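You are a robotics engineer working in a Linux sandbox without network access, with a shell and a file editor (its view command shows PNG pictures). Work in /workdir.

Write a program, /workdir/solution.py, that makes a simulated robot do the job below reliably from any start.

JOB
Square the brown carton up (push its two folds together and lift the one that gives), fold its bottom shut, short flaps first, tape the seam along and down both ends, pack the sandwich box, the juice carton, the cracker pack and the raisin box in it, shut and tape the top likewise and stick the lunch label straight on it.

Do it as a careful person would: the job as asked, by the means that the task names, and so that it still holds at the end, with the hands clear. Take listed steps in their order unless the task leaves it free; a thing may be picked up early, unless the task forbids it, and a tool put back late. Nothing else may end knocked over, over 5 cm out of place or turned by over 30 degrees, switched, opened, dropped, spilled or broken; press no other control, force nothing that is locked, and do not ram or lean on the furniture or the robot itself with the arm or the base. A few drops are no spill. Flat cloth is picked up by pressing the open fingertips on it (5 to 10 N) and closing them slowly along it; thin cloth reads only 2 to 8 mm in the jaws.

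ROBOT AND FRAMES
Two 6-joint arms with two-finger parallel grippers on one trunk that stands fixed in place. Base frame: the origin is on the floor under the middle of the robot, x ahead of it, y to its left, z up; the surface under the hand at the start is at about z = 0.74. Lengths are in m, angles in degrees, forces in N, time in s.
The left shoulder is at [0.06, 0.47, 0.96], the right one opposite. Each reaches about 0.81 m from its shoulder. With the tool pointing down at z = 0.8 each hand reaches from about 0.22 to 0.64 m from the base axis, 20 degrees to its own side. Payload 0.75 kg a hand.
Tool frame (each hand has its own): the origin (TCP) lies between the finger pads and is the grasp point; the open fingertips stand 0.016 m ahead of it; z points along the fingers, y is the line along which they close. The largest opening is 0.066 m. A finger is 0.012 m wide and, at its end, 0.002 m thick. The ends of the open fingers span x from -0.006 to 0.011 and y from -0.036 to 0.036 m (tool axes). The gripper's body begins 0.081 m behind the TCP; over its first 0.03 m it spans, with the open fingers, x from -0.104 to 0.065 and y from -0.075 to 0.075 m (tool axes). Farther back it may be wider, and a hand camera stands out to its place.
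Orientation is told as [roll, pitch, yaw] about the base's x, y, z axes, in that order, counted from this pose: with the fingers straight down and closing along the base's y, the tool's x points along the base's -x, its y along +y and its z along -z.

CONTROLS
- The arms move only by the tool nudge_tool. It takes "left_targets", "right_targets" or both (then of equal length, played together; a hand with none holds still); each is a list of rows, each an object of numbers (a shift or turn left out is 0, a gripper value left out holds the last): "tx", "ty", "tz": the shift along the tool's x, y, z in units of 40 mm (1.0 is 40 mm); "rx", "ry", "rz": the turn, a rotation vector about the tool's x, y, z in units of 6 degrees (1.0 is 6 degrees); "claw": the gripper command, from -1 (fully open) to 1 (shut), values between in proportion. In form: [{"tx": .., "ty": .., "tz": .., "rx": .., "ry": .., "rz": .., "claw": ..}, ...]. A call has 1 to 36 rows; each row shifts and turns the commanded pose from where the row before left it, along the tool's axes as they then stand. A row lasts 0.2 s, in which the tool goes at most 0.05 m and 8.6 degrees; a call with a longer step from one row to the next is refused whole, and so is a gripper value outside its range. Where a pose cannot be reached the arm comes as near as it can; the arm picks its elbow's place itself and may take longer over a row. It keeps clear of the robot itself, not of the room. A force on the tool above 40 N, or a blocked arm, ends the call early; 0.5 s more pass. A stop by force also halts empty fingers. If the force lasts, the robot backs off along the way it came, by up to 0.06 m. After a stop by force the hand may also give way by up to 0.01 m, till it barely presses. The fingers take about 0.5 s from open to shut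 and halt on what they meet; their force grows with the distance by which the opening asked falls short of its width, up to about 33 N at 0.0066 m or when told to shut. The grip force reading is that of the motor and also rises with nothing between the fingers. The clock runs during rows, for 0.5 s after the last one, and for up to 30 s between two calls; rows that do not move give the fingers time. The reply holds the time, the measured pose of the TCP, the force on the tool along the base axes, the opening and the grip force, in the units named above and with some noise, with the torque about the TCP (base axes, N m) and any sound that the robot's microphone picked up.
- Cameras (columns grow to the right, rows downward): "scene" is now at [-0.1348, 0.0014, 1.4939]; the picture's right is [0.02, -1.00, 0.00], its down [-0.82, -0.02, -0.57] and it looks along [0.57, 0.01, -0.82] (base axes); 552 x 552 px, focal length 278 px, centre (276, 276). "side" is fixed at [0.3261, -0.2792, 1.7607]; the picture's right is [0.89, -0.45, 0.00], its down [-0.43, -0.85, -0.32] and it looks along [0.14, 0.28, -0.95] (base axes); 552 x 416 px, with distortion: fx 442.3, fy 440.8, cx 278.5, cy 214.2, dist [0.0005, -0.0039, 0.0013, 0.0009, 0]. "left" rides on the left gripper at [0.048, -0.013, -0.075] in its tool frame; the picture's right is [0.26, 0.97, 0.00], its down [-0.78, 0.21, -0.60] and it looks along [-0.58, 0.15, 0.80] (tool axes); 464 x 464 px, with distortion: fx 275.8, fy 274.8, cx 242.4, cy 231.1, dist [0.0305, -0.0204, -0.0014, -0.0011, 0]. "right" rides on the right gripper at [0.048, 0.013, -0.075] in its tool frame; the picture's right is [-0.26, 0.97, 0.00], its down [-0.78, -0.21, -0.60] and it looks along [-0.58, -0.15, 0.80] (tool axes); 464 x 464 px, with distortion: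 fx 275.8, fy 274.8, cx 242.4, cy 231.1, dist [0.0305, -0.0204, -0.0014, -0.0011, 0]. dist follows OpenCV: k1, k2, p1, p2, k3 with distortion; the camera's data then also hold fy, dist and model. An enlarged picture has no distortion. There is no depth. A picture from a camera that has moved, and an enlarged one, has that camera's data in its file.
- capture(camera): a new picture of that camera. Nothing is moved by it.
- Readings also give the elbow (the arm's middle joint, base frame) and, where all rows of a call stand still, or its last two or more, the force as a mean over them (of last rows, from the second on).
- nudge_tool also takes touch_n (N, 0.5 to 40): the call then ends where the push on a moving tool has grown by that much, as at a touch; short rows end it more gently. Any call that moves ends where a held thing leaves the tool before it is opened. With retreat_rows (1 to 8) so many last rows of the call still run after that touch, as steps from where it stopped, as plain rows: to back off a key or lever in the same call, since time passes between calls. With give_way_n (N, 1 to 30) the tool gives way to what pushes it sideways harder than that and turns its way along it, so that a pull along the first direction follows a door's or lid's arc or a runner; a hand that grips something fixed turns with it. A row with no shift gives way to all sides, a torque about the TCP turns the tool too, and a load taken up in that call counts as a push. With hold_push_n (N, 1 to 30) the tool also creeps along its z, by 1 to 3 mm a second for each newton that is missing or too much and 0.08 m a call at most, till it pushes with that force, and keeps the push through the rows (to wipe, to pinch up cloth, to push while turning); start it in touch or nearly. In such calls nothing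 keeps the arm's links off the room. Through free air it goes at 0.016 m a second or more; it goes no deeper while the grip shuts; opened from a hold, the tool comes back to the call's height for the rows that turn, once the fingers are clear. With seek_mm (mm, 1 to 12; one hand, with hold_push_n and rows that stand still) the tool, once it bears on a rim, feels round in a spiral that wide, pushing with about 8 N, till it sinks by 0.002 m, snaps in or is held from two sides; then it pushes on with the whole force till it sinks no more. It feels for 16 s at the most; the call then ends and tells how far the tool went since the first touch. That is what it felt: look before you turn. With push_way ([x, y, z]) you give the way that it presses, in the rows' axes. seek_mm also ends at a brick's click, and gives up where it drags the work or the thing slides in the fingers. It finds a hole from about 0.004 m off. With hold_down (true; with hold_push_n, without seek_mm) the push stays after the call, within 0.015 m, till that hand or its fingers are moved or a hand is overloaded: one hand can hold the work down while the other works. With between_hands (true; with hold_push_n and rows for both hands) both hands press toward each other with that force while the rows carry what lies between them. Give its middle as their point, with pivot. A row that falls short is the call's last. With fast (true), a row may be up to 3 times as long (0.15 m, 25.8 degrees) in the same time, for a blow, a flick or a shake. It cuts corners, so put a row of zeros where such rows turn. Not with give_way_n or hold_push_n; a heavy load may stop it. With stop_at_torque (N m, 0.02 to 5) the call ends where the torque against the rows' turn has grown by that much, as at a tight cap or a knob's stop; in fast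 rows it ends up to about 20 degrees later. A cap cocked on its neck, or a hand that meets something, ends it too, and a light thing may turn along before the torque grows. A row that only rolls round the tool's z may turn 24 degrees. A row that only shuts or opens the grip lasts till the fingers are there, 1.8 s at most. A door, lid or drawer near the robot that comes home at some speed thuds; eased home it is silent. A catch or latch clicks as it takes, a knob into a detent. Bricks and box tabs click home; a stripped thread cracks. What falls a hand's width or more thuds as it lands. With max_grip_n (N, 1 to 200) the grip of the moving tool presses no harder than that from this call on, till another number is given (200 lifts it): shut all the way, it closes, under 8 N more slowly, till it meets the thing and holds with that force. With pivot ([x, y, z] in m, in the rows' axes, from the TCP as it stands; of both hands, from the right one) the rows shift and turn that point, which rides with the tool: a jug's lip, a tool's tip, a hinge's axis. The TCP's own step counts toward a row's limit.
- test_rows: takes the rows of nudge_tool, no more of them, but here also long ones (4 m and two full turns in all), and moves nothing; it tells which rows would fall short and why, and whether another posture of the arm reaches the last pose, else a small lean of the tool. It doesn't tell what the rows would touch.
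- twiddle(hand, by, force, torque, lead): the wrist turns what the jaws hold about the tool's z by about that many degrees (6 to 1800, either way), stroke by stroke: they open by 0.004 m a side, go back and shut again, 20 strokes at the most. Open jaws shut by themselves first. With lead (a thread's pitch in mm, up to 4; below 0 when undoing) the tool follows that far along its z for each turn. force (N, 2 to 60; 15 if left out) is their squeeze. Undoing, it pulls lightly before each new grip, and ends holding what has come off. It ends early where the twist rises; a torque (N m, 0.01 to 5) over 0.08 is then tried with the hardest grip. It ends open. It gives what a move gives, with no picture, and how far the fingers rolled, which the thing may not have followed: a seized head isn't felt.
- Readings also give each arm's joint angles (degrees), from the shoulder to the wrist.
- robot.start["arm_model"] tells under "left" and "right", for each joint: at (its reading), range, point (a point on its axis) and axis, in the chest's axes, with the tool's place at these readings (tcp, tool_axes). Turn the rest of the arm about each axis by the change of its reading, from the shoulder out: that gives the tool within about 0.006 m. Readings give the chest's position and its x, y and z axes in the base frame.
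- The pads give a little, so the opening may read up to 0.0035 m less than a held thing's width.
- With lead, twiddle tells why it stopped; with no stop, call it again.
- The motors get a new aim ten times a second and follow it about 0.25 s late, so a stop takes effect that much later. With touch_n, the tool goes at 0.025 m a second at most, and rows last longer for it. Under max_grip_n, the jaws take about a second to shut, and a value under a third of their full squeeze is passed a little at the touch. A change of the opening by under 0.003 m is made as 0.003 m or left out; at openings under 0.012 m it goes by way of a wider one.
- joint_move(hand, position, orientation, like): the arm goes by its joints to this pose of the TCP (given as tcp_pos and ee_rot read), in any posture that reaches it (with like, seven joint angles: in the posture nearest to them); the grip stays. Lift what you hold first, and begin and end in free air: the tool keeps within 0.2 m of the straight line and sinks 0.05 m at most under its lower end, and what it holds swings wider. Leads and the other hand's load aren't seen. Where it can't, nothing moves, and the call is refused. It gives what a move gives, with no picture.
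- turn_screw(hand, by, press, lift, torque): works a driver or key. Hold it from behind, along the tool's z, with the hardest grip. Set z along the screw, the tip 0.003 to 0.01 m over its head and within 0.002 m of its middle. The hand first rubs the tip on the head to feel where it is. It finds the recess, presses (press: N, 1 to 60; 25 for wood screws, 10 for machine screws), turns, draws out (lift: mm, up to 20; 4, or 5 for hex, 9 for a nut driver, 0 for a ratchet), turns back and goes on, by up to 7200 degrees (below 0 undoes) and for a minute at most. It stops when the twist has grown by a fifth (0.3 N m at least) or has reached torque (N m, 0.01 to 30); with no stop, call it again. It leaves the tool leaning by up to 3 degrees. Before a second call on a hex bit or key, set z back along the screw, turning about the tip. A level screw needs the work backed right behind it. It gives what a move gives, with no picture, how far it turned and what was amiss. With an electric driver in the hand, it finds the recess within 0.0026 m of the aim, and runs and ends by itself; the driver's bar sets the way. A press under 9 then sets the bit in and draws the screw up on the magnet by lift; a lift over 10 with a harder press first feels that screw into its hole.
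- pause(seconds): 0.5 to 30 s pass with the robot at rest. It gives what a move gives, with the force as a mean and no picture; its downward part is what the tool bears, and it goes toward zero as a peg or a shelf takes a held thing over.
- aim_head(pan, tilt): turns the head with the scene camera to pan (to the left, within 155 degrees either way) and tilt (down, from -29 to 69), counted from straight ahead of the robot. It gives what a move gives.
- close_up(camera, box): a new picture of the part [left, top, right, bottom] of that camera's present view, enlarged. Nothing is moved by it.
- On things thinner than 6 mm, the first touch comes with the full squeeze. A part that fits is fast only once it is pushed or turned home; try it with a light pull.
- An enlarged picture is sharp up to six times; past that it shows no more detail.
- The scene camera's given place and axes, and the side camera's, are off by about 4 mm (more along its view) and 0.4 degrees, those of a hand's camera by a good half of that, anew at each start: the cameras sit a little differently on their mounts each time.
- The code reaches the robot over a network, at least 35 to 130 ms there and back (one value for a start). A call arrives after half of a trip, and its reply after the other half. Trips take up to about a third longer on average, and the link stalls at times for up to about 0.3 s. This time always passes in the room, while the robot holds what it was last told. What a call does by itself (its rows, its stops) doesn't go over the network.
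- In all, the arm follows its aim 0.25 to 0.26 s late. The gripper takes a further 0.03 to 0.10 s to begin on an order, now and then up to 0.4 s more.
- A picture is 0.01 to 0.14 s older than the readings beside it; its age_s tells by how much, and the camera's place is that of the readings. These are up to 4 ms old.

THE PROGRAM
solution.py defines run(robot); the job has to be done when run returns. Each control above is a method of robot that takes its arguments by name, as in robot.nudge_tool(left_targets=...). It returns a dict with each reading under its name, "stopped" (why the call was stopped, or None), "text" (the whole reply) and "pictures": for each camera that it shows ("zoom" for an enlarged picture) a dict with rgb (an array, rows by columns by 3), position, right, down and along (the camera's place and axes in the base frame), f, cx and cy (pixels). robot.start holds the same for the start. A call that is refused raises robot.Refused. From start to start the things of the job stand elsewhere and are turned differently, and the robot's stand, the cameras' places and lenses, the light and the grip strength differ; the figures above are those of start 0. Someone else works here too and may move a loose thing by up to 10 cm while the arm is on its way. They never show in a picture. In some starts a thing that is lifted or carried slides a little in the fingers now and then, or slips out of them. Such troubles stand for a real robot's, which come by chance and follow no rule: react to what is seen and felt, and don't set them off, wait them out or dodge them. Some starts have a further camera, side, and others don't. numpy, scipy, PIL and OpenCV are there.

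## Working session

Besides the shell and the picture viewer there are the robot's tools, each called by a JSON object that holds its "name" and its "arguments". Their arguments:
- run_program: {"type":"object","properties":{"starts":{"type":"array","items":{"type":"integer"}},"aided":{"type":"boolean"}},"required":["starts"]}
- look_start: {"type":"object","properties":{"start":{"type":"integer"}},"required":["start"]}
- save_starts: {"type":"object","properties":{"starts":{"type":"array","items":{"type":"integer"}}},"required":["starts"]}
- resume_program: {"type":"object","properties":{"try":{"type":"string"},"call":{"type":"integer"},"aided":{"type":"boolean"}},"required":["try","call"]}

Start 0 reads:
clock: 0.0
left_tcp_pos: [0.372, 0.1886, 1.0024]
left_ee_rot: [0.7, 0.7, -0.2]
left_ft_force: [0.3, -0.9, 0.9]
left_moment: [-0.03, -0.01, -0.01]
left_gripper_width: 0.066
left_gripper_force: 0.1
left_joint angles: [42.1, 13.1, 0.0, 83.9, 0.0, 84.0, 41.9]
left_elbow: [0.1539, 0.386, 1.2392]
right_tcp_pos: [0.276, -0.0819, 1.0524]
right_ee_rot: [-0.8, 0.3, 0.2]
right_ft_force: [1.3, 0.5, 0.3]
right_moment: [-0.01, 0.02, 0.04]
right_gripper_width: 0.066
right_gripper_force: 0.1
right_joint angles: [60.9, 17.8, 0.0, 67.5, -0.1, 95.6, 60.7]
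right_elbow: [0.132, -0.3399, 1.2269]
chest position: [-0.0, -0.0, 0.96]
chest axes: [[1.0, -0.0002, 0.0], [0.0002, 1.0, 0.0], [0.0, 0.0, 1.0]]
head pan, tilt: [1.1, 55.5]
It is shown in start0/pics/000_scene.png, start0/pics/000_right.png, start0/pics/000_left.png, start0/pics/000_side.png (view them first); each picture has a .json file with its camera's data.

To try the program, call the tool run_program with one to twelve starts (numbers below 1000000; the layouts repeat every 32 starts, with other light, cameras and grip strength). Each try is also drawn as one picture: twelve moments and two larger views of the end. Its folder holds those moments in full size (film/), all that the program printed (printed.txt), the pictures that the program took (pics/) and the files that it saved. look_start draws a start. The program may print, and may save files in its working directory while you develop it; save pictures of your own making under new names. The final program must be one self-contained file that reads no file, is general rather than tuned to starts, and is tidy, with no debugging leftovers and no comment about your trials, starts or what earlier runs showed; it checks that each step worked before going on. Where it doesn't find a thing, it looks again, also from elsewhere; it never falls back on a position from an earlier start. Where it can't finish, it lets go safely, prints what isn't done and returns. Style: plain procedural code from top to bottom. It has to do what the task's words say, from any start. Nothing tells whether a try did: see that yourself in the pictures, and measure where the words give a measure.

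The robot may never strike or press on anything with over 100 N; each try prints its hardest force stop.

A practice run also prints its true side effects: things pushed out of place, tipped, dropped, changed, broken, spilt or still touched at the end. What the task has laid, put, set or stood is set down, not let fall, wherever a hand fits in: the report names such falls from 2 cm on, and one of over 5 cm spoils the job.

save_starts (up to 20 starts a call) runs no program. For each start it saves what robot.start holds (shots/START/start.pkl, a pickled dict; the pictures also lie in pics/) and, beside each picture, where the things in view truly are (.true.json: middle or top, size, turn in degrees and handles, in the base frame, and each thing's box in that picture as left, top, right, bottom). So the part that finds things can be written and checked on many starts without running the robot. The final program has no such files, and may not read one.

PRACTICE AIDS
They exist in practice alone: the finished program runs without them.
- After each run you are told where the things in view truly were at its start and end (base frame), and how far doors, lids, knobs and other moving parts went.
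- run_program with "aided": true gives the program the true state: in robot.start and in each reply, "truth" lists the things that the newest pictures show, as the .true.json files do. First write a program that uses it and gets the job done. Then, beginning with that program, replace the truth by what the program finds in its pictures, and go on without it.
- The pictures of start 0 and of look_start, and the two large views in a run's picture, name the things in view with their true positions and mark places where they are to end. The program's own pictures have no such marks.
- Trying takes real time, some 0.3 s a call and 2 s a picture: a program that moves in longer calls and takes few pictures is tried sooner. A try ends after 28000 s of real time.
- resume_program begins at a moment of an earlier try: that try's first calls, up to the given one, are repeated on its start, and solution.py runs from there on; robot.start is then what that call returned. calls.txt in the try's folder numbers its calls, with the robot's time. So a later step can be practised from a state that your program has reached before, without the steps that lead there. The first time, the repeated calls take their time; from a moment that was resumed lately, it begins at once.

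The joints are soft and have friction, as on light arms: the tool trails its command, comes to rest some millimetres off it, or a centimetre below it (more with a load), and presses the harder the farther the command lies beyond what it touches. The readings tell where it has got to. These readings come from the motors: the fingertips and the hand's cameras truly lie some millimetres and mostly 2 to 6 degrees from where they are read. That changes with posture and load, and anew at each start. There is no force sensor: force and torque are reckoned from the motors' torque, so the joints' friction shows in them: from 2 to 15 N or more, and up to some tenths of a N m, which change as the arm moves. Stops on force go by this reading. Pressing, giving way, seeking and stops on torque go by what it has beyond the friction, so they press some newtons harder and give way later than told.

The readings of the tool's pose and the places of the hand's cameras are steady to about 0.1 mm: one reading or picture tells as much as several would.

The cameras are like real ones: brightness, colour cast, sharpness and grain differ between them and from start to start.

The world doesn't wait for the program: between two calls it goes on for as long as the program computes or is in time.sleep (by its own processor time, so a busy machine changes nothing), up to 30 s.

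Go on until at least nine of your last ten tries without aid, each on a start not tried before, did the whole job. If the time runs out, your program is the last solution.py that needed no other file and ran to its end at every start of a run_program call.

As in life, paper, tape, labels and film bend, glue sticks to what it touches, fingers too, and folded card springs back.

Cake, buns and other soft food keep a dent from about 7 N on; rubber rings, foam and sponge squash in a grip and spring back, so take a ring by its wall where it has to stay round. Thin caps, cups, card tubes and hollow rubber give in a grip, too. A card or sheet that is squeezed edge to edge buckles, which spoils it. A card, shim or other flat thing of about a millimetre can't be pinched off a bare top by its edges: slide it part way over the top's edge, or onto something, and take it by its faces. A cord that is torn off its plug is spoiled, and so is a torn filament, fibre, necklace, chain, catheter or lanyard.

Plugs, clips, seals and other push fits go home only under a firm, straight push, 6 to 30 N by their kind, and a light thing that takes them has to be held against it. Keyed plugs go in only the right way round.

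```bash
cd /workdir; ls -laR . | head -50; nproc; free -g; python3 -c "import sys; print(sys.version)"; pip list 2>/dev/null
```

```text
.:
total 16
drwxr-xr-x  4 agent agent 4096 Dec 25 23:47 .
drwxr-xr-x 22 root  root  4096 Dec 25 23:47 ..
drwxr-xr-x  2 agent agent 4096 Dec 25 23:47 pics
drwxr-xr-x  3 agent agent 4096 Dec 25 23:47 start0

./pics:
total 8
drwxr-xr-x 2 agent agent 4096 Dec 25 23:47 .
drwxr-xr-x 4 agent agent 4096 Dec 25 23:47 ..

./start0:
total 12
drwxr-xr-x 3 agent agent 4096 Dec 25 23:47 .
drwxr-xr-x 4 agent agent 4096 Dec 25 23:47 ..
drwxr-xr-x 2 agent agent 4096 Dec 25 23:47 pics

./start0/pics:
total 1516
drwxr-xr-x 2 agent agent   4096 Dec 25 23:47 .
drwxr-xr-x 3 agent agent   4096 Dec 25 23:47 ..
-rw-r--r-- 1 agent agent    277 Jan  1  1970 000_left.json
-rw-r--r-- 1 agent agent 336767 Jan  1  1970 000_left.png
-rw-r--r-- 1 agent agent    279 Jan  1  1970 000_right.json
-rw-r--r-- 1 agent agent 334504 Jan  1  1970 000_right.png
-rw-r--r-- 1 agent agent    199 Jan  1  1970 000_scene.json
-rw-r--r-- 1 agent agent 451589 Jan  1  1970 000_scene.png
-rw-r--r-- 1 agent agent    275 Jan  1  1970 000_side.json
-rw-r--r-- 1 agent agent 396433 Jan  1  1970 000_side.png
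2
               total        used        free      shared  buff/cache   available
Mem:               3           0           3           0           0           3
Swap:              0           0           0
3.13.15 (main, Aug  5 2026, 12:25:43) [GCC 15.3.0]
```

View /workdir/start0/pics/000_scene.png

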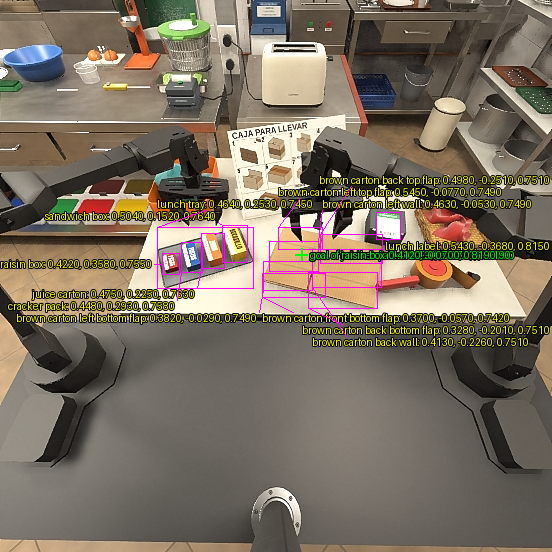

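View /workdir/start0/pics/000_side.png

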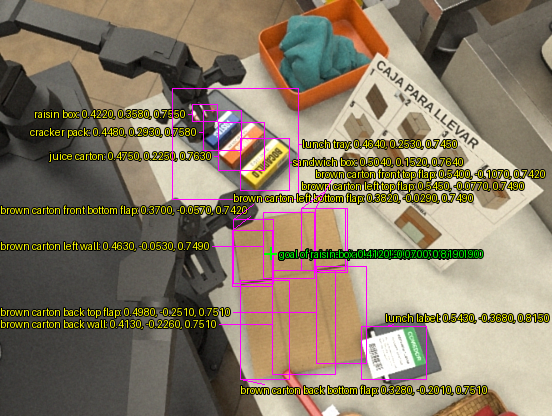

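View /workdir/start0/pics/000_left.png

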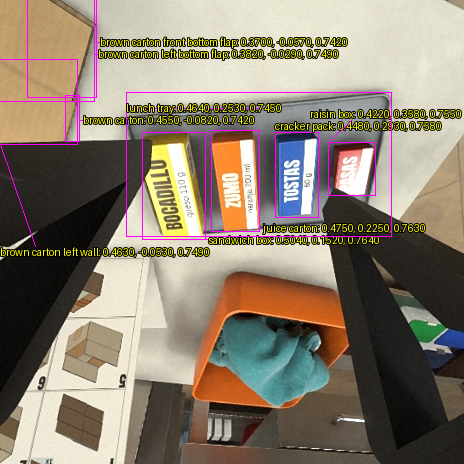

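View /workdir/start0/pics/000_right.png

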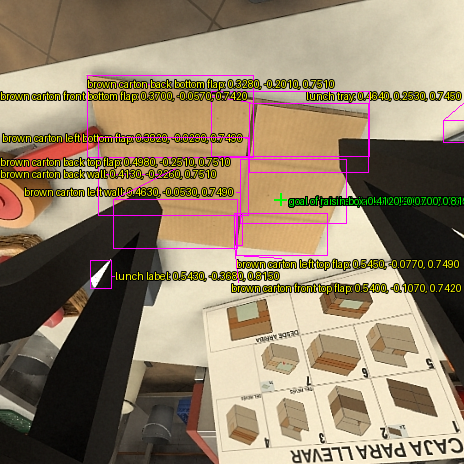

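{"name": "save_starts", "arguments": {"starts": [0,1,2,3,4,5,6,7,8,9,10,11,12,13,14,15]}}

```text
shots/0: start.pkl, pics/000_scene.true.json, pics/000_right.true.json, pics/000_left.true.json, pics/000_side.true.json
shots/1: start.pkl, pics/000_scene.true.json, pics/000_right.true.json, pics/000_left.true.json, pics/000_side.true.json
shots/2: start.pkl, pics/000_scene.true.json, pics/000_right.true.json, pics/000_left.true.json, pics/000_side.true.json
shots/3: start.pkl, pics/000_scene.true.json, pics/000_right.true.json, pics/000_left.true.json, pics/000_side.true.json
shots/4: start.pkl, pics/000_scene.true.json, pics/000_right.true.json, pics/000_left.true.json, pics/000_side.true.json
shots/5: start.pkl, pics/000_scene.true.json, pics/000_right.true.json, pics/000_left.true.json, pics/000_side.true.json
shots/6: start.pkl, pics/000_scene.true.json, pics/000_right.true.json, pics/000_left.true.json, pics/000_side.true.json
shots/7: start.pkl, pics/000_scene.true.json, pics/000_right.true.json, pics/000_left.true.json, pics/000_side.true.json
shots/8: start.pkl, pics/000_scene.true.json, pics/000_right.true.json, pics/000_left.true.json, pics/000_side.true.json
shots/9: start.pkl, pics/000_scene.true.json, pics/000_right.true.json, pics/000_left.true.json, pics/000_side.true.json
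shots/10: start.pkl, pics/000_scene.true.json, pics/000_right.true.json, pics/000_left.true.json, pics/000_side.true.json
shots/11: start.pkl, pics/000_scene.true.json, pics/000_right.true.json, pics/000_left.true.json, pics/000_side.true.json
shots/12: start.pkl, pics/000_scene.true.json, pics/000_right.true.json, pics/000_left.true.json, pics/000_side.true.json
shots/13: start.pkl, pics/000_scene.true.json, pics/000_right.true.json, pics/000_left.true.json, pics/000_side.true.json
shots/14: start.pkl, pics/000_scene.true.json, pics/000_right.true.json, pics/000_left.true.json, pics/000_side.true.json
shots/15: start.pkl, pics/000_scene.true.json, pics/000_right.true.json, pics/000_left.true.json, pics/000_side.true.json
```

```bash
cd /workdir; cat start0/pics/*.json; python3 -c "
import numpy, scipy, PIL, cv2
print(numpy.__version__, scipy.__version__, PIL.__version__, cv2.__version__)"; ls -R shots | head -40
```

```text
{"position": [0.3255, 0.1753, 1.0779], "right": [-0.2527, 0.9674, 0.0133], "down": [0.7828, 0.1964, 0.5904], "along": [0.5686, 0.1596, -0.807], "f": 275.8, "cx": 242.4, "cy": 231.1, "fy": 274.8, "dist": [0.0305, -0.0204, -0.0014, -0.0011, 0], "model": "radial", "age_s": 0.126}{"position": [0.2295, -0.0679, 1.1281], "right": [0.253, 0.9673, -0.0148], "down": [0.7791, -0.1945, 0.596], "along": [0.5736, -0.1624, -0.8028], "f": 275.8, "cx": 242.4, "cy": 231.1, "fy": 274.8, "dist": [0.0305, -0.0204, -0.0014, -0.0011, 0], "model": "radial", "age_s": 0.118}{"position": [-0.1348, 0.0014, 1.4939], "right": [0.0188, -0.9998, 0.0], "down": [-0.8244, -0.0155, -0.5658], "along": [0.5657, 0.0107, -0.8246], "f": 278.1, "cx": 276.0, "cy": 276.0, "age_s": 0.139}{"position": [0.3261, -0.2792, 1.7607], "right": [0.8931, -0.4499, 0.0], "down": [-0.4266, -0.8467, -0.318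], "along": [0.1431, 0.284, -0.9481], "f": 442.3, "cx": 278.5, "cy": 214.2, "fy": 440.8, "dist": [0.0005, -0.0039, 0.0013, 0.0009, 0], "model": "radial", "age_s": 0.124}2.3.5 1.16.1 12.3.0 4.12.0
shots:
0
1
10
11
12
13
14
15
2
3
4
5
6
7
8
9

shots/0:
pics
start.pkl

shots/0/pics:
000_left.json
000_left.png
000_left.true.json
000_right.json
000_right.png
000_right.true.json
000_scene.json
000_scene.png
000_scene.true.json
000_side.json
000_side.png
000_side.true.json

shots/1:
pics
start.pkl
```

```bash
cd /workdir; python3 -c "
import json
d=json.load(open('shots/0/pics/000_scene.true.json'))
print(json.dumps(d,indent=None)[:12000])
"; python3 -c "
import pickle
d=pickle.load(open('shots/0/start.pkl','rb'))
for k,v in d.items():
    if k!='pictures': print(k, repr(v)[:3000])
"
```

```text
{"time_s": 0.0, "things": [{"name": "brown carton", "centre": [0.455, -0.082, 0.742], "size": [0.21, 0.101, 0.004], "yaw": -106.0, "tilt": 0, "foot_top_z": [0.74, 0.744]}, {"name": "sandwich box", "centre": [0.504, 0.152, 0.764], "size": [0.125, 0.052, 0.04], "yaw": -158.0, "tilt": 0, "foot_top_z": [0.744, 0.784], "box": [222, 225, 247, 262]}, {"name": "brown carton inside", "top": [0.412, -0.07, 0.819], "size": [0.198, 0.138], "yaw": -106.0}, {"name": "juice carton", "centre": [0.475, 0.225, 0.763], "size": [0.118, 0.047, 0.038], "yaw": -158.0, "tilt": 0, "foot_top_z": [0.744, 0.782], "box": [201, 233, 224, 268]}, {"name": "cracker pack", "centre": [0.448, 0.293, 0.758], "size": [0.1, 0.045, 0.028], "yaw": -158.0, "tilt": 0, "foot_top_z": [0.744, 0.772], "box": [181, 242, 202, 272]}, {"name": "raisin box", "centre": [0.422, 0.358, 0.755], "size": [0.062, 0.042, 0.022], "yaw": -158.0, "tilt": 0, "foot_top_z": [0.744, 0.766], "box": [162, 253, 179, 274]}, {"name": "lunch label", "centre":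 [0.543, -0.368, 0.815], "size": [0.076, 0.114, 0.0], "yaw": -102.0, "tilt": 0, "foot_top_z": [0.814, 0.816], "box": [376, 212, 400, 239]}, {"name": "lunch tray", "centre": [0.464, 0.253, 0.745], "size": [0.17, 0.3, 0.01], "yaw": -158.0, "tilt": 0, "foot_top_z": [0.74, 0.75], "box": [157, 227, 253, 288]}, {"name": "brown carton front bottom flap", "centre": [0.37, -0.057, 0.742], "handles": [[0.351, -0.016, 0.742]], "moves": "turns", "axis": [0.28, 0.96, 0.0], "pivot": [0.406, -0.068, 0.742], "now": 0.0, "shut_open": [90.0, 0.0], "box": [262, 273, 325, 297]}, {"name": "brown carton left bottom flap", "centre": [0.382, -0.029, 0.749], "handles": [[0.347, -0.044, 0.75]], "moves": "turns", "axis": [-0.28, -0.96, 0.03], "pivot": [0.419, -0.04, 0.749], "now": 0.0, "shut_open": [90.0, 0.0], "box": [263, 261, 312, 290]}, {"name": "brown carton back bottom flap", "centre": [0.328, -0.201, 0.751], "handles": [[0.289, -0.225, 0.751]], "moves": "turns", "axis": [-0.28, -0.96, 0.0], "pivot": [0.364, -0.211, 0.751], "now": 0.0, "shut_open": [90.0, 0.0], "box": [308, 272, 377, 308]}, {"name": "brown carton left wall", "centre": [0.463, -0.053, 0.749], "moves": "turns", "axis": [-0.96, 0.28, 0.0], "pivot": [0.442, -0.125, 0.749], "now": 2.0, "shut_open": [90.0, 0.0], "box": [269, 241, 318, 271]}, {"name": "brown carton back wall", "centre": [0.413, -0.226, 0.751], "moves": "turns", "axis": [-0.96, 0.28, 0.0], "pivot": [0.383, -0.326, 0.748], "now": 178.0, "shut_open": [90.0, 0.0], "box": [312, 249, 381, 287]}, {"name": "brown carton left top flap", "centre": [0.545, -0.077, 0.749], "handles": [[0.574, -0.085, 0.749]], "moves": "turns", "axis": [0.28, 0.96, -0.03], "pivot": [0.508, -0.066, 0.749], "now": 0.0, "shut_open": [90.0, 0.0], "box": [278, 227, 322, 249]}, {"name": "brown carton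 front top flap", "centre": [0.54, -0.107, 0.742], "handles": [[0.569, -0.115, 0.742]], "moves": "turns", "axis": [-0.28, -0.96, 0.0], "pivot": [0.504, -0.096, 0.742], "now": 0.0, "shut_open": [90.0, 0.0]}, {"name": "brown carton back top flap", "centre": [0.498, -0.251, 0.751], "handles": [[0.527, -0.259, 0.751]], "moves": "turns", "axis": [0.28, 0.96, 0.0], "pivot": [0.461, -0.24, 0.751], "now": 0.0, "shut_open": [90.0, 0.0], "box": [320, 234, 382, 263]}]}
stopped None
text 'clock: 0.0\nleft_tcp_pos: [0.372, 0.1886, 1.0024]\nleft_ee_rot: [0.7, 0.7, -0.2]\nleft_ft_force: [0.3, -0.9, 0.9]\nleft_moment: [-0.03, -0.01, -0.01]\nleft_gripper_width: 0.066\nleft_gripper_force: 0.1\nleft_joint angles: [42.1, 13.1, 0.0, 83.9, 0.0, 84.0, 41.9]\nleft_elbow: [0.1539, 0.386, 1.2392]\nright_tcp_pos: [0.276, -0.0819, 1.0524]\nright_ee_rot: [-0.8, 0.3, 0.2]\nright_ft_force: [1.3, 0.5, 0.3]\nright_moment: [-0.01, 0.02, 0.04]\nright_gripper_width: 0.066\nright_gripper_force: 0.1\nright_joint angles: [60.9, 17.8, 0.0, 67.5, -0.1, 95.6, 60.7]\nright_elbow: [0.132, -0.3399, 1.2269]\nchest position: [-0.0, -0.0, 0.96]\nchest axes: [[1.0, -0.0002, 0.0], [0.0002, 1.0, 0.0], [0.0, 0.0, 1.0]]\nhead pan, tilt: [1.1, 55.5]'
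clock 0.0
left_tcp_pos [0.372, 0.1886, 1.0024]
left_ee_rot [0.7, 0.7, -0.2]
left_ft_force [0.3, -0.9, 0.9]
left_moment [-0.03, -0.01, -0.01]
left_gripper_width 0.066
left_gripper_force 0.1
left_joint angles [42.1, 13.1, 0.0, 83.9, 0.0, 84.0, 41.9]
left_elbow [0.1539, 0.386, 1.2392]
right_tcp_pos [0.276, -0.0819, 1.0524]
right_ee_rot [-0.8, 0.3, 0.2]
right_ft_force [1.3, 0.5, 0.3]
right_moment [-0.01, 0.02, 0.04]
right_gripper_width 0.066
right_gripper_force 0.1
right_joint angles [60.9, 17.8, 0.0, 67.5, -0.1, 95.6, 60.7]
right_elbow [0.132, -0.3399, 1.2269]
chest position [-0.0, -0.0, 0.96]
chest axes [[1.0, -0.0002, 0.0], [0.0002, 1.0, 0.0], [0.0, 0.0, 1.0]]
head pan, tilt [1.1, 55.5]
arm_model {'left': {'at': [42.08, 13.09, 0.0, 83.95, 0.0, 83.98, 41.85], 'range': [[-175.0, 175.0], [-104.0, 70.0], [0.0, 0.0], [2.0, 178.0], [-175.0, 175.0], [-105.0, 126.0], [-175.0, 175.0]], 'point': [[0.06, 0.47, -0.048], [0.06, 0.47, 0.0], [0.06, 0.47, 0.0], [0.1535, 0.3856, 0.2787], [0.3008, 0.2526, 0.2542], [0.3745, 0.1861, 0.242], [0.3731, 0.1873, 0.1373]], 'axis': [[0.0, 0.0, -1.0], [0.6701, 0.7422, 0.0], [0.0, 0.0, 0.0], [0.6701, 0.7422, 0.0], [-0.7367, 0.6651, 0.1224], [0.6701, 0.7422, 0.0001], [0.013, -0.0119, 0.9998]], 'slides': [False, False, False, False, False, False, False], 'tcp': [0.3719, 0.1884, 0.0423], 'tool_axes': [[-0.9999, 0.0031, 0.0123], [0.0032, 0.9999, 0.0118], [-0.0122, 0.0118, -0.9999]]}, 'right': {'at': [60.92, 17.81, 0.0, 67.48, -0.06, 95.55, 60.69], 'range': [[-175.0, 175.0], [-104.0, 70.0], [0.0, 0.0], [2.0, 178.0], [-175.0, 175.0], [-105.0, 126.0], [-175.0, 175.0]], 'point': [[0.06, -0.47, -0.0481], [0.06, -0.47, 0.0], [0.06, -0.47, 0.0], [0.1322, -0.3402, 0.2674], [0.229, -0.166, 0.2838], [0.2775, -0.0789, 0.292], [0.2768, -0.0803, 0.1873]], 'axis': [[0.0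, 0.0, 1.0], [-0.874, 0.486, 0.0], [0.0, 0.0, 0.0], [-0.874, 0.486, 0.0], [0.4843, 0.871, 0.0821], [-0.8739, 0.486, -0.001], [-0.0063, -0.0134, -0.9999]], 'slides': [False, False, False, False, False, False, False], 'tcp': [0.2763, -0.0816, 0.0923], 'tool_axes': [[-1.0, -0.0031, 0.0056], [-0.0032, 0.9999, -0.0134], [-0.0055, -0.0134, -0.9999]]}}
```

```bash
cd /workdir; python3 -c "
import json,glob
for s in range(16):
    seen={}
    for f in sorted(glob.glob(f'shots/{s}/pics/*.true.json')):
        for t in json.load(open(f))['things']:
            seen[t['name']]=t
    print('---',s, len(seen))
    for n,t in seen.items():
        if 'size' in t: print('  ',n, t.get('centre',t.get('top')), t['size'], t['yaw'])
"
python3 - <<'E'
from PIL import Image
ims=[Image.open(f'/workdir/shots/{s}/pics/000_scene.png').crop((90,100,552,350)).resize((693,375),Image.LANCZOS) for s in range(8)]
W=Image.new('RGB',(693*2,375*4))
for i,m in enumerate(ims): W.paste(m,((i%2)*693,(i//2)*375))
import os; os.makedirs('/workdir/v',exist_ok=True)
W.save('/workdir/v/m0.png')
E
```

```text
--- 0 16
   brown carton [0.455, -0.082, 0.742] [0.21, 0.101, 0.004] -106.0
   sandwich box [0.504, 0.152, 0.764] [0.125, 0.052, 0.04] -158.0
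   brown carton inside [0.412, -0.07, 0.819] [0.198, 0.138] -106.0
   juice carton [0.475, 0.225, 0.763] [0.118, 0.047, 0.038] -158.0
   cracker pack [0.448, 0.293, 0.758] [0.1, 0.045, 0.028] -158.0
   raisin box [0.422, 0.358, 0.755] [0.062, 0.042, 0.022] -158.0
   lunch label [0.543, -0.368, 0.815] [0.076, 0.114, 0.0] -102.0
   lunch tray [0.464, 0.253, 0.745] [0.17, 0.3, 0.01] -158.0
--- 1 16
   brown carton [0.397, 0.088, 0.742] [0.21, 0.101, 0.004] -73.0
   sandwich box [0.479, 0.525, 0.764] [0.125, 0.052, 0.04] -38.0
   brown carton inside [0.354, 0.075, 0.818] [0.198, 0.138] -73.0
   juice carton [0.431, 0.463, 0.763] [0.118, 0.047, 0.038] -38.0
   cracker pack [0.385, 0.406, 0.758] [0.1, 0.045, 0.028] -38.0
   raisin box [0.342, 0.351, 0.755] [0.062, 0.042, 0.022] -38.0
   lunch label [0.447, -0.247, 0.815] [0.076, 0.114, 0.0] -95.0
   lunch tray [0.412, 0.44, 0.745] [0.17, 0.3, 0.01] -38.0
--- 2 16
   brown carton [0.314, 0.016, 0.742] [0.21, 0.101, 0.004] -100.0
   sandwich box [0.466, 0.275, 0.764] [0.125, 0.052, 0.04] -91.0
   brown carton inside [0.271, 0.024, 0.818] [0.198, 0.138] -100.0
   juice carton [0.388, 0.276, 0.763] [0.118, 0.047, 0.038] -91.0
   cracker pack [0.315, 0.277, 0.758] [0.1, 0.045, 0.028] -91.0
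   raisin box [0.245, 0.278, 0.755] [0.062, 0.042, 0.022] -91.0
   lunch label [0.412, -0.322, 0.815] [0.076, 0.114, 0.0] -87.0
   lunch tray [0.358, 0.277, 0.745] [0.17, 0.3, 0.01] -91.0
--- 3 16
   brown carton [0.389, 0.138, 0.742] [0.21, 0.101, 0.004] -83.0
   sandwich box [0.406, 0.537, 0.764] [0.125, 0.052, 0.04] -27.0
   brown carton inside [0.345, 0.132, 0.818] [0.198, 0.138] -83.0
   juice carton [0.371, 0.467, 0.763] [0.118, 0.047, 0.038] -27.0
   cracker pack [0.338, 0.402, 0.758] [0.1, 0.045, 0.028] -27.0
   raisin box [0.307, 0.339, 0.755] [0.062, 0.042, 0.022] -27.0
   lunch label [0.444, -0.21, 0.815] [0.076, 0.114, 0.0] -109.0
   lunch tray [0.357, 0.44, 0.745] [0.17, 0.3, 0.01] -27.0
--- 4 16
   brown carton [0.454, 0.088, 0.742] [0.21, 0.101, 0.004] -88.0
   sandwich box [0.513, 0.387, 0.764] [0.125, 0.052, 0.04] -86.0
   brown carton inside [0.409, 0.086, 0.819] [0.198, 0.138] -88.0
   juice carton [0.435, 0.382, 0.763] [0.118, 0.047, 0.038] -86.0
   cracker pack [0.362, 0.378, 0.758] [0.1, 0.045, 0.028] -86.0
   raisin box [0.292, 0.373, 0.755] [0.062, 0.042, 0.022] -86.0
   lunch label [0.497, -0.257, 0.815] [0.076, 0.114, 0.0] -59.0
   lunch tray [0.405, 0.38, 0.745] [0.17, 0.3, 0.01] -86.0
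--- 5 16
   brown carton [0.331, -0.054, 0.742] [0.21, 0.101, 0.004] -115.0
   sandwich box [0.475, 0.236, 0.764] [0.125, 0.052, 0.04] -90.0
   brown carton inside [0.291, -0.035, 0.819] [0.198, 0.138] -115.0
   juice carton [0.397, 0.237, 0.763] [0.118, 0.047, 0.038] -90.0
   cracker pack [0.324, 0.237, 0.758] [0.1, 0.045, 0.028] -90.0
   raisin box [0.254, 0.238, 0.755] [0.062, 0.042, 0.022] -90.0
   lunch label [0.438, -0.364, 0.815] [0.076, 0.114, 0.0] -97.0
   lunch tray [0.367, 0.237, 0.745] [0.17, 0.3, 0.01] -90.0
   label feeder [0.463, -0.367, 0.777] [0.12, 0.118, 0.075] -97.0
--- 6 16
   brown carton [0.469, -0.058, 0.742] [0.21, 0.101, 0.004] -111.0
   sandwich box [0.574, 0.123, 0.764] [0.125, 0.052, 0.04] -175.0
   brown carton inside [0.428, -0.042, 0.818] [0.198, 0.138] -111.0
   juice carton [0.568, 0.201, 0.763] [0.118, 0.047, 0.038] -175.0
   cracker pack [0.561, 0.274, 0.758] [0.1, 0.045, 0.028] -175.0
   raisin box [0.556, 0.343, 0.755] [0.062, 0.042, 0.022] -175.0
   lunch label [0.558, -0.363, 0.815] [0.076, 0.114, 0.0] -98.0
   lunch tray [0.565, 0.231, 0.745] [0.17, 0.3, 0.01] -175.0
--- 7 16
   brown carton [0.394, -0.022, 0.742] [0.21, 0.101, 0.004] -67.0
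   sandwich box [0.474, 0.171, 0.764] [0.125, 0.052, 0.04] -177.0
   brown carton inside [0.353, -0.039, 0.818] [0.198, 0.138] -67.0
   juice carton [0.47, 0.248, 0.763] [0.118, 0.047, 0.038] -177.0
   cracker pack [0.466, 0.321, 0.758] [0.1, 0.045, 0.028] -177.0
   raisin box [0.463, 0.391, 0.755] [0.062, 0.042, 0.022] -177.0
   lunch label [0.47, -0.383, 0.815] [0.076, 0.114, 0.0] -74.0
   lunch tray [0.469, 0.278, 0.745] [0.17, 0.3, 0.01] -177.0
--- 8 16
   brown carton [0.461, 0.026, 0.742] [0.21, 0.101, 0.004] -108.0
   sandwich box [0.569, 0.283, 0.764] [0.125, 0.052, 0.04] -89.0
   brown carton inside [0.419, 0.039, 0.818] [0.198, 0.138] -108.0
   juice carton [0.491, 0.281, 0.763] [0.118, 0.047, 0.038] -89.0
   cracker pack [0.418, 0.279, 0.758] [0.1, 0.045, 0.028] -89.0
   raisin box [0.348, 0.277, 0.755] [0.062, 0.042, 0.022] -89.0
   lunch label [0.522, -0.372, 0.815] [0.076, 0.114, 0.0] -72.0
   lunch tray [0.461, 0.28, 0.745] [0.17, 0.3, 0.01] -89.0
--- 9 16
   brown carton [0.429, -0.022, 0.742] [0.21, 0.101, 0.004] -103.0
   sandwich box [0.486, 0.204, 0.764] [0.125, 0.052, 0.04] 170.0
   brown carton inside [0.386, -0.012, 0.819] [0.198, 0.138] -103.0
   juice carton [0.499, 0.281, 0.763] [0.118, 0.047, 0.038] 170.0
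   cracker pack [0.511, 0.353, 0.758] [0.1, 0.045, 0.028] 170.0
   raisin box [0.523, 0.422, 0.755] [0.062, 0.042, 0.022] 170.0
   lunch label [0.54, -0.328, 0.815] [0.076, 0.114, 0.0] -90.0
   lunch tray [0.504, 0.311, 0.745] [0.17, 0.3, 0.01] 170.0
--- 10 16
   brown carton [0.498, -0.055, 0.742] [0.21, 0.101, 0.004] -73.0
   sandwich box [0.57, 0.378, 0.764] [0.125, 0.052, 0.04] 2.0
   brown carton inside [0.456, -0.069, 0.818] [0.198, 0.138] -73.0
   juice carton [0.572, 0.301, 0.763] [0.118, 0.047, 0.038] 2.0
   cracker pack [0.574, 0.228, 0.758] [0.1, 0.045, 0.028] 2.0
   raisin box [0.576, 0.158, 0.755] [0.062, 0.042, 0.022] 2.0
   lunch label [0.612, -0.365, 0.815] [0.076, 0.114, 0.0] -85.0
   lunch tray [0.573, 0.271, 0.745] [0.17, 0.3, 0.01] 2.0
--- 11 16
   brown carton [0.324, 0.022, 0.742] [0.21, 0.101, 0.004] -114.0
   sandwich box [0.465, 0.264, 0.764] [0.125, 0.052, 0.04] -91.0
   brown carton inside [0.283, 0.04, 0.818] [0.198, 0.138] -114.0
   juice carton [0.387, 0.266, 0.763] [0.118, 0.047, 0.038] -91.0
   cracker pack [0.314, 0.267, 0.758] [0.1, 0.045, 0.028] -91.0
   raisin box [0.244, 0.268, 0.755] [0.062, 0.042, 0.022] -91.0
   lunch label [0.43, -0.331, 0.815] [0.076, 0.114, 0.0] -66.0
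   lunch tray [0.357, 0.266, 0.745] [0.17, 0.3, 0.01] -91.0
--- 12 16
   brown carton [0.436, 0.092, 0.742] [0.21, 0.101, 0.004] -92.0
   sandwich box [0.323, 0.487, 0.764] [0.125, 0.052, 0.04] 44.0
   brown carton inside [0.391, 0.094, 0.819] [0.198, 0.138] -92.0
   juice carton [0.378, 0.431, 0.763] [0.118, 0.047, 0.038] 44.0
   cracker pack [0.429, 0.379, 0.758] [0.1, 0.045, 0.028] 44.0
   raisin box [0.478, 0.329, 0.755] [0.062, 0.042, 0.022] 44.0
   lunch label [0.448, -0.251, 0.815] [0.076, 0.114, 0.0] -96.0
   cane basket [0.545, -0.478, 0.76] [0.214, 0.214, 0.04] -90.0
   lunch tray [0.399, 0.41, 0.745] [0.17, 0.3, 0.01] 44.0
   red tape gun [0.315, -0.28, 0.769] [0.307, 0.125, 0.058] -92.0
   label feeder [0.474, -0.254, 0.777] [0.12, 0.118, 0.075] -96.0
--- 13 16
   brown carton [0.434, 0.088, 0.742] [0.21, 0.101, 0.004] -79.0
   sandwich box [0.519, 0.501, 0.764] [0.125, 0.052, 0.04] 3.0
   brown carton inside [0.391, 0.079, 0.818] [0.198, 0.138] -79.0
   juice carton [0.524, 0.423, 0.763] [0.118, 0.047, 0.038] 3.0
   cracker pack [0.527, 0.35, 0.758] [0.1, 0.045, 0.028] 3.0
   raisin box [0.531, 0.28, 0.755] [0.062, 0.042, 0.022] 3.0
   lunch label [0.506, -0.289, 0.815] [0.076, 0.114, 0.0] -84.0
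   lunch tray [0.525, 0.393, 0.745] [0.17, 0.3, 0.01] 3.0
--- 14 16
   brown carton [0.386, -0.039, 0.742] [0.21, 0.101, 0.004] -112.0
   sandwich box [0.42, 0.177, 0.764] [0.125, 0.052, 0.04] -167.0
   brown carton inside [0.345, -0.022, 0.818] [0.198, 0.138] -112.0
   juice carton [0.402, 0.253, 0.763] [0.118, 0.047, 0.038] -167.0
   cracker pack [0.385, 0.324, 0.758] [0.1, 0.045, 0.028] -167.0
   raisin box [0.369, 0.392, 0.755] [0.062, 0.042, 0.022] -167.0
   lunch label [0.409, -0.391, 0.815] [0.076, 0.114, 0.0] -68.0
   lunch tray [0.395, 0.282, 0.745] [0.17, 0.3, 0.01] -166.0
--- 15 16
   brown carton [0.499, 0.062, 0.742] [0.21, 0.101, 0.004] -95.0
   sandwich box [0.616, 0.325, 0.764] [0.125, 0.052, 0.04] -90.0
   brown carton inside [0.455, 0.065, 0.819] [0.198, 0.138] -95.0
   juice carton [0.538, 0.325, 0.763] [0.118, 0.047, 0.038] -90.0
   cracker pack [0.465, 0.325, 0.758] [0.1, 0.045, 0.028] -90.0
   raisin box [0.395, 0.324, 0.755] [0.062, 0.042, 0.022] -90.0
   lunch label [0.565, -0.333, 0.815] [0.076, 0.114, 0.0] -77.0
   lunch tray [0.508, 0.325, 0.745] [0.17, 0.3, 0.01] -90.0
```

View /workdir/v/m0.png

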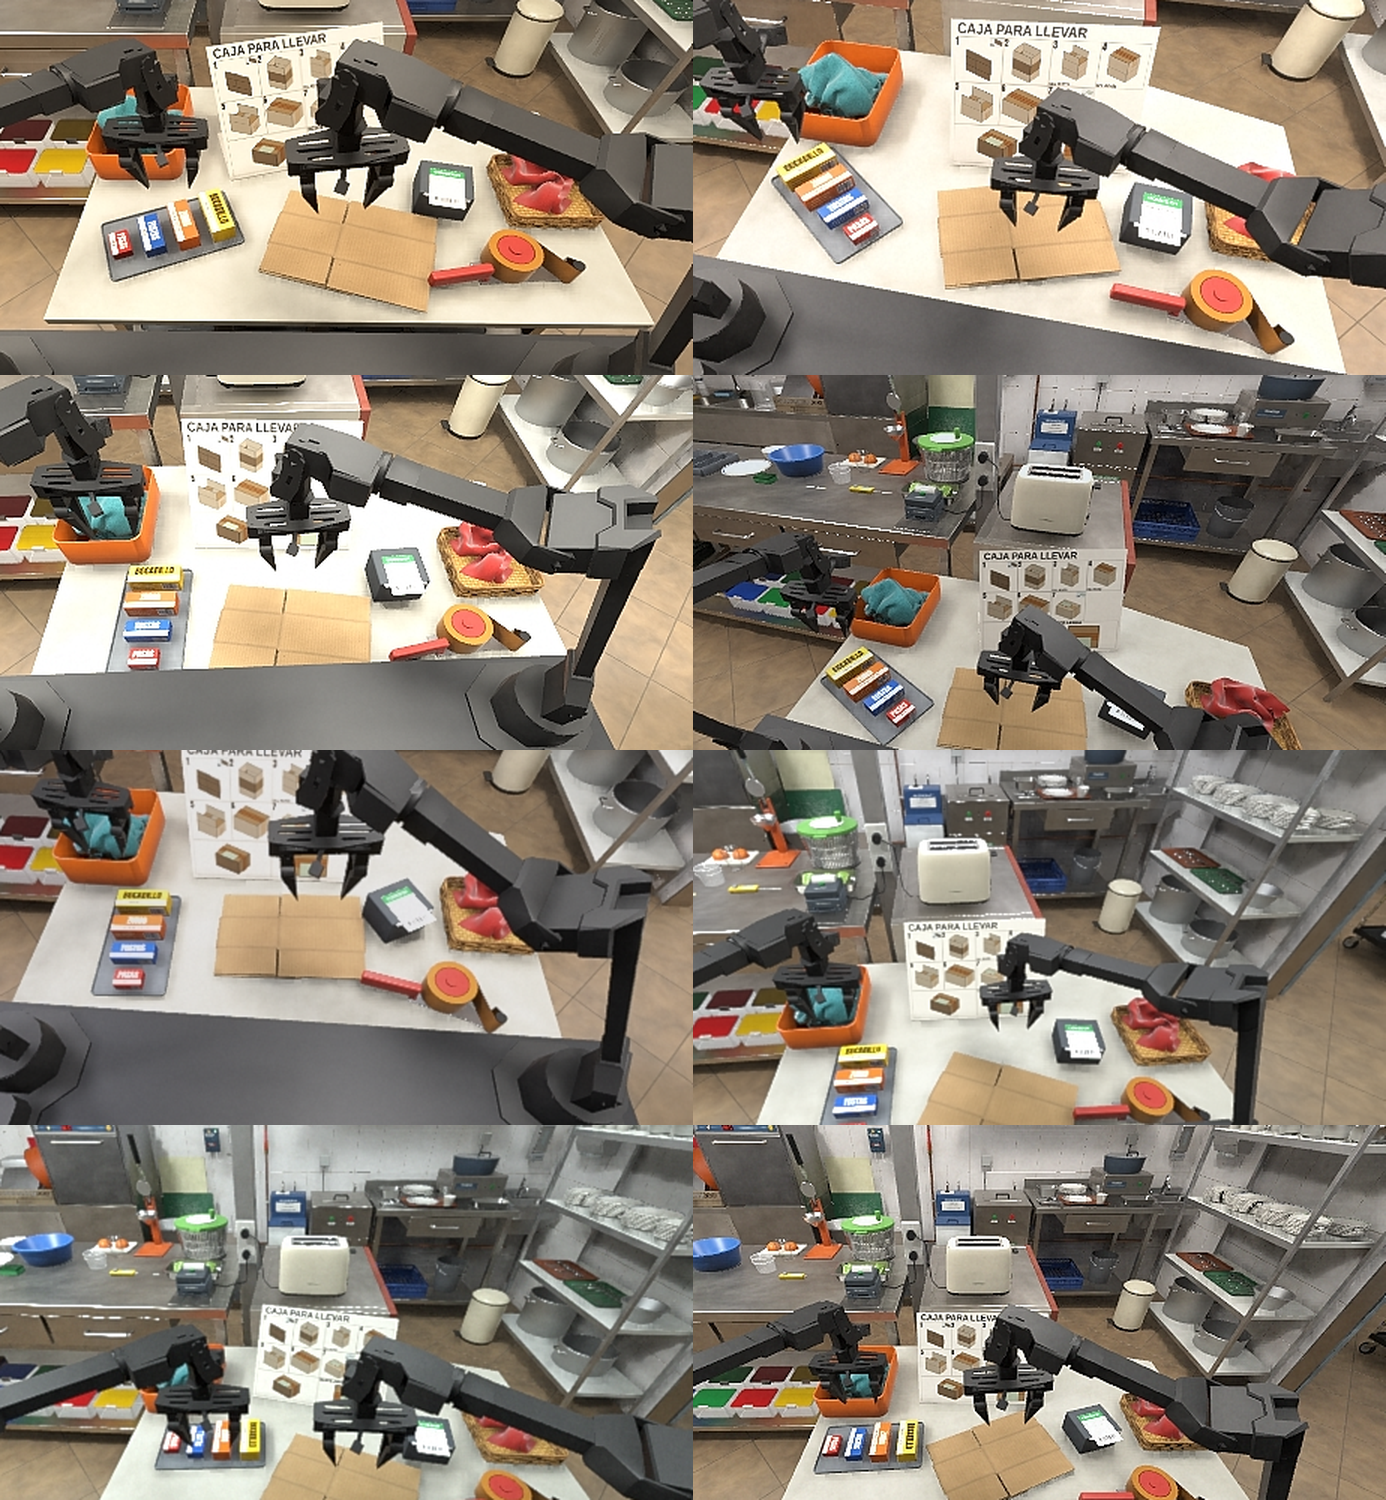

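```bash
cd /workdir; cat > solution.py <<'E'
import numpy as np, json
def run(robot):
    s = robot.start
    print([k for k in s])
    print(dir(robot))
    r = robot.joint_move(hand="right", position=[0.25,-0.45,1.05], orientation=[0,0,0])
    print(r["text"])
    r = robot.joint_move(hand="left", position=[0.25,0.45,1.05], orientation=[0,0,0])
    print(r["text"])
    r = robot.aim_head(pan=0, tilt=45)
    print(r["text"], list(r.get("pictures",{})))
    r = robot.capture(camera="scene")
    print(r["text"])
    p = r["pictures"]["scene"]
    def px(P):
        d=np.array(P)-np.array(p["position"])
        return p["cx"]+p["f"]*d@np.array(p["right"])/(d@np.array(p["along"])), p["cy"]+p["f"]*d@np.array(p["down"])/(d@np.array(p["along"]))
    for t in r["truth"]["things"] if isinstance(r["truth"],dict) else r["truth"]:
        print(t)
    for P,h in (([0.72,0.0,0.9],60),([0.38,-0.42,0.77],65),([0.55,-0.37,0.8],30),([0.42,-0.14,0.75],75),([0.46,0.25,0.75],55)):
        u,v=px(P)
        r=robot.close_up(camera="scene", box=[int(u-h),int(v-h),int(u+h),int(v+h)])
        z=r["pictures"]["zoom"]
        print({k:(v.shape if k=="rgb" else v) for k,v in z.items()})
        for t in r["truth"]["things"] if isinstance(r["truth"],dict) else r["truth"]:
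            if "carton" not in t["name"]: print(t)
E
```

```text
(no output)
```

{"name": "run_program", "arguments": {"starts": [0], "aided": true}}

```text
start 0: the program ran to its end; ended at 6 s after 9 calls; force stops 0; side effects: none; picture: runs/002_start0/film.png
truly, at the start (base frame, m): brown carton middle [0.455, -0.082, 0.742], turned -106.0 degrees; sandwich box middle [0.504, 0.152, 0.764], turned -158.0 degrees; brown carton inside top [0.412, -0.07, 0.819], turned -106.0 degrees; juice carton middle [0.475, 0.225, 0.763], turned -158.0 degrees; cracker pack middle [0.448, 0.293, 0.758], turned -158.0 degrees; raisin box middle [0.422, 0.358, 0.755], turned -158.0 degrees; lunch label middle [0.543, -0.368, 0.815], turned -102.0 degrees; lunch tray middle [0.464, 0.253, 0.745], turned -158.0 degrees; brown carton front bottom flap middle [0.37, -0.057, 0.742], turned to 0.0 degrees (shut 90.0, open 0.0); brown carton left bottom flap middle [0.382, -0.029, 0.749], turned to 0.0 degrees (shut 90.0, open 0.0); brown carton back bottom flap middle [0.328, -0.201, 0.751], turned to 0.0 degrees (shut 90.0, open 0.0); brown carton left wall middle [0.463, -0.053, 0.749], turned to 2.0 degrees (shut 90.0, open 0.0); brown carton back wall middle [0.413, -0.226, 0.751], turned to 178.0 degrees (shut 90.0, open 0.0); brown carton left top flap middle [0.545, -0.077, 0.749], turned to 0.0 degrees (shut 90.0, open 0.0); brown carton front top flap middle [0.54, -0.107, 0.742], turned to 0.0 degrees (shut 90.0, open 0.0); brown carton back top flap middle [0.498, -0.251, 0.751], turned to 0.0 degrees (shut 90.0, open 0.0)
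truly, at the end (base frame, m): brown carton middle [0.455, -0.082, 0.742], turned -106.0 degrees; sandwich box middle [0.504, 0.152, 0.764], turned -158.0 degrees; brown carton inside top [0.412, -0.07, 0.819], turned -106.0 degrees; juice carton middle [0.475, 0.225, 0.763], turned -158.0 degrees; cracker pack middle [0.448, 0.293, 0.758], turned -158.0 degrees; raisin box middle [0.422, 0.358, 0.755], turned -158.0 degrees; lunch label middle [0.543, -0.368, 0.815], turned -102.0 degrees; red tape gun middle [0.372, -0.45, 0.769], turned -80.0 degrees; brown carton right bottom flap middle [0.323, -0.231, 0.744], turned to -0.0 degrees (shut 90.0, open 0.0); brown carton back bottom flap middle [0.328, -0.201, 0.751], turned to 0.0 degrees (shut 90.0, open 0.0); brown carton back wall middle [0.413, -0.226, 0.751], turned to 178.0 degrees (shut 90.0, open 0.0); lunch tray middle [0.464, 0.253, 0.745], turned -158.0 degrees; brown carton right top flap middle [0.486, -0.279, 0.744], turned to -0.0 degrees (shut 90.0, open 0.0); label feeder middle [0.569, -0.374, 0.777], turned -102.0 degrees; brown carton back top flap middle [0.498, -0.251, 0.751], turned to 0.0 degrees (shut 90.0, open 0.0)
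truly, parts that move: brown carton front bottom flap turns from 90 (shut) to 0 (open) degrees: 0 at the start, 0 to 0 on the way, 0 at the end; brown carton left bottom flap turns from 90 (shut) to 0 (open) degrees: 0 at the start, 0 to 0 on the way, 0 at the end; brown carton back bottom flap turns from 90 (shut) to 0 (open) degrees: 0 at the start, 0 to 0 on the way, 0 at the end; brown carton left wall turns from 90 (shut) to 0 (open) degrees: 2 at the start, 2 to 2 on the way, 2 at the end; brown carton back wall turns from 90 (shut) to 0 (open) degrees: 178 at the start, 178 to 178 on the way, 178 at the end; brown carton left top flap turns from 90 (shut) to 0 (open) degrees: 0 at the start, 0 to 0 on the way, 0 at the end; brown carton front top flap turns from 90 (shut) to 0 (open) degrees: 0 at the start, 0 to 0 on the way, 0 at the end; brown carton back top flap turns from 90 (shut) to 0 (open) degrees: 0 at the start, 0 to 0 on the way, 0 at the end
, -7.076e-01]), 'along': array([ 7.076e-01,  7.000e-04, -7.066e-01]), 'f': 1023.5, 'cx': 121.4, 'cy': 110.4, 'age_s': 0.113, 'rgb': (552, 552, 3)}
{'name': 'sandwich box', 'centre': [0.504, 0.152, 0.764], 'size': [0.125, 0.052, 0.04], 'yaw': -158.0, 'tilt': 0, 'foot_top_z': [0.744, 0.784]}
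{'name': 'cracker pack', 'centre': [0.448, 0.293, 0.758], 'size': [0.1, 0.045, 0.028], 'yaw': -158.0, 'tilt': 0, 'foot_top_z': [0.744, 0.772]}
{'name': 'raisin box', 'centre': [0.422, 0.358, 0.755], 'size': [0.062, 0.042, 0.022], 'yaw': -158.0, 'tilt': 0, 'foot_top_z': [0.744, 0.766]}
{'name': 'lunch label', 'centre': [0.543, -0.368, 0.815], 'size': [0.076, 0.114, 0.0], 'yaw': -102.0, 'tilt': 0, 'foot_top_z': [0.814, 0.816]}
{'name': 'red tape gun', 'centre': [0.372, -0.45, 0.769], 'size': [0.307, 0.125, 0.058], 'yaw': -80.0, 'tilt': 0, 'foot_top_z': [0.74, 0.798], 'handles': [[0.339, -0.361, 0.769]]}
{'name': 'lunch tray', 'centre': [0.464, 0.253, 0.745], 'size': [0.17, 0.3, 0.01], 'yaw': -158.0, 'tilt': 0, 'foot_top_z': [0.74, 0.75]}
{'name': 'label feeder', 'centre': [0.569, -0.374, 0.777], 'size': [0.12, 0.118, 0.075], 'yaw': -102.0, 'tilt': 0, 'foot_top_z': [0.74, 0.815]}
{'position': array([-1.2480e-01,  1.0000e-04,  1.5082e+00]), 'right': array([ 0.001, -1.   ,  0.   ]), 'down': array([-7.066e-01, -7.000e-04, -7.076e-01]), 'along': array([ 7.076e-01,  7.000e-04, -7.066e-01]), 'f': 1395.6, 'cx': 647.3, 'cy': 95.3, 'age_s': 0.11, 'rgb': (552, 552, 3)}
{'name': 'sandwich box', 'centre': [0.504, 0.152, 0.764], 'size': [0.125, 0.052, 0.04], 'yaw': -158.0, 'tilt': 0, 'foot_top_z': [0.744, 0.784]}
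{'name': 'cracker pack', 'centre': [0.448, 0.293, 0.758], 'size': [0.1, 0.045, 0.028], 'yaw': -158.0, 'tilt': 0, 'foot_top_z': [0.744, 0.772]}
{'name': 'raisin box', 'centre': [0.422, 0.358, 0.755], 'size': [0.062, 0.042, 0.022], 'yaw': -158.0, 'tilt': 0, 'foot_top_z': [0.744, 0.766]}
{'name': 'lunch label', 'centre': [0.543, -0.368, 0.815], 'size': [0.076, 0.114, 0.0], 'yaw': -102.0, 'tilt': 0, 'foot_top_z': [0.814, 0.816]}
{'name': 'red tape gun', 'centre': [0.372, -0.45, 0.769], 'size': [0.307, 0.125, 0.058], 'yaw': -80.0, 'tilt': 0, 'foot_top_z': [0.74, 0.798], 'handles': [[0.339, -0.361, 0.769]]}
{'name': 'lunch tray', 'centre': [0.464, 0.253, 0.745], 'size': [0.17, 0.3, 0.01], 'yaw': -158.0, 'tilt': 0, 'foot_top_z': [0.74, 0.75]}
{'name': 'label feeder', 'centre': [0.569, -0.374, 0.777], 'size': [0.12, 0.118, 0.075], 'yaw': -102.0, 'tilt': 0, 'foot_top_z': [0.74, 0.815]}
```

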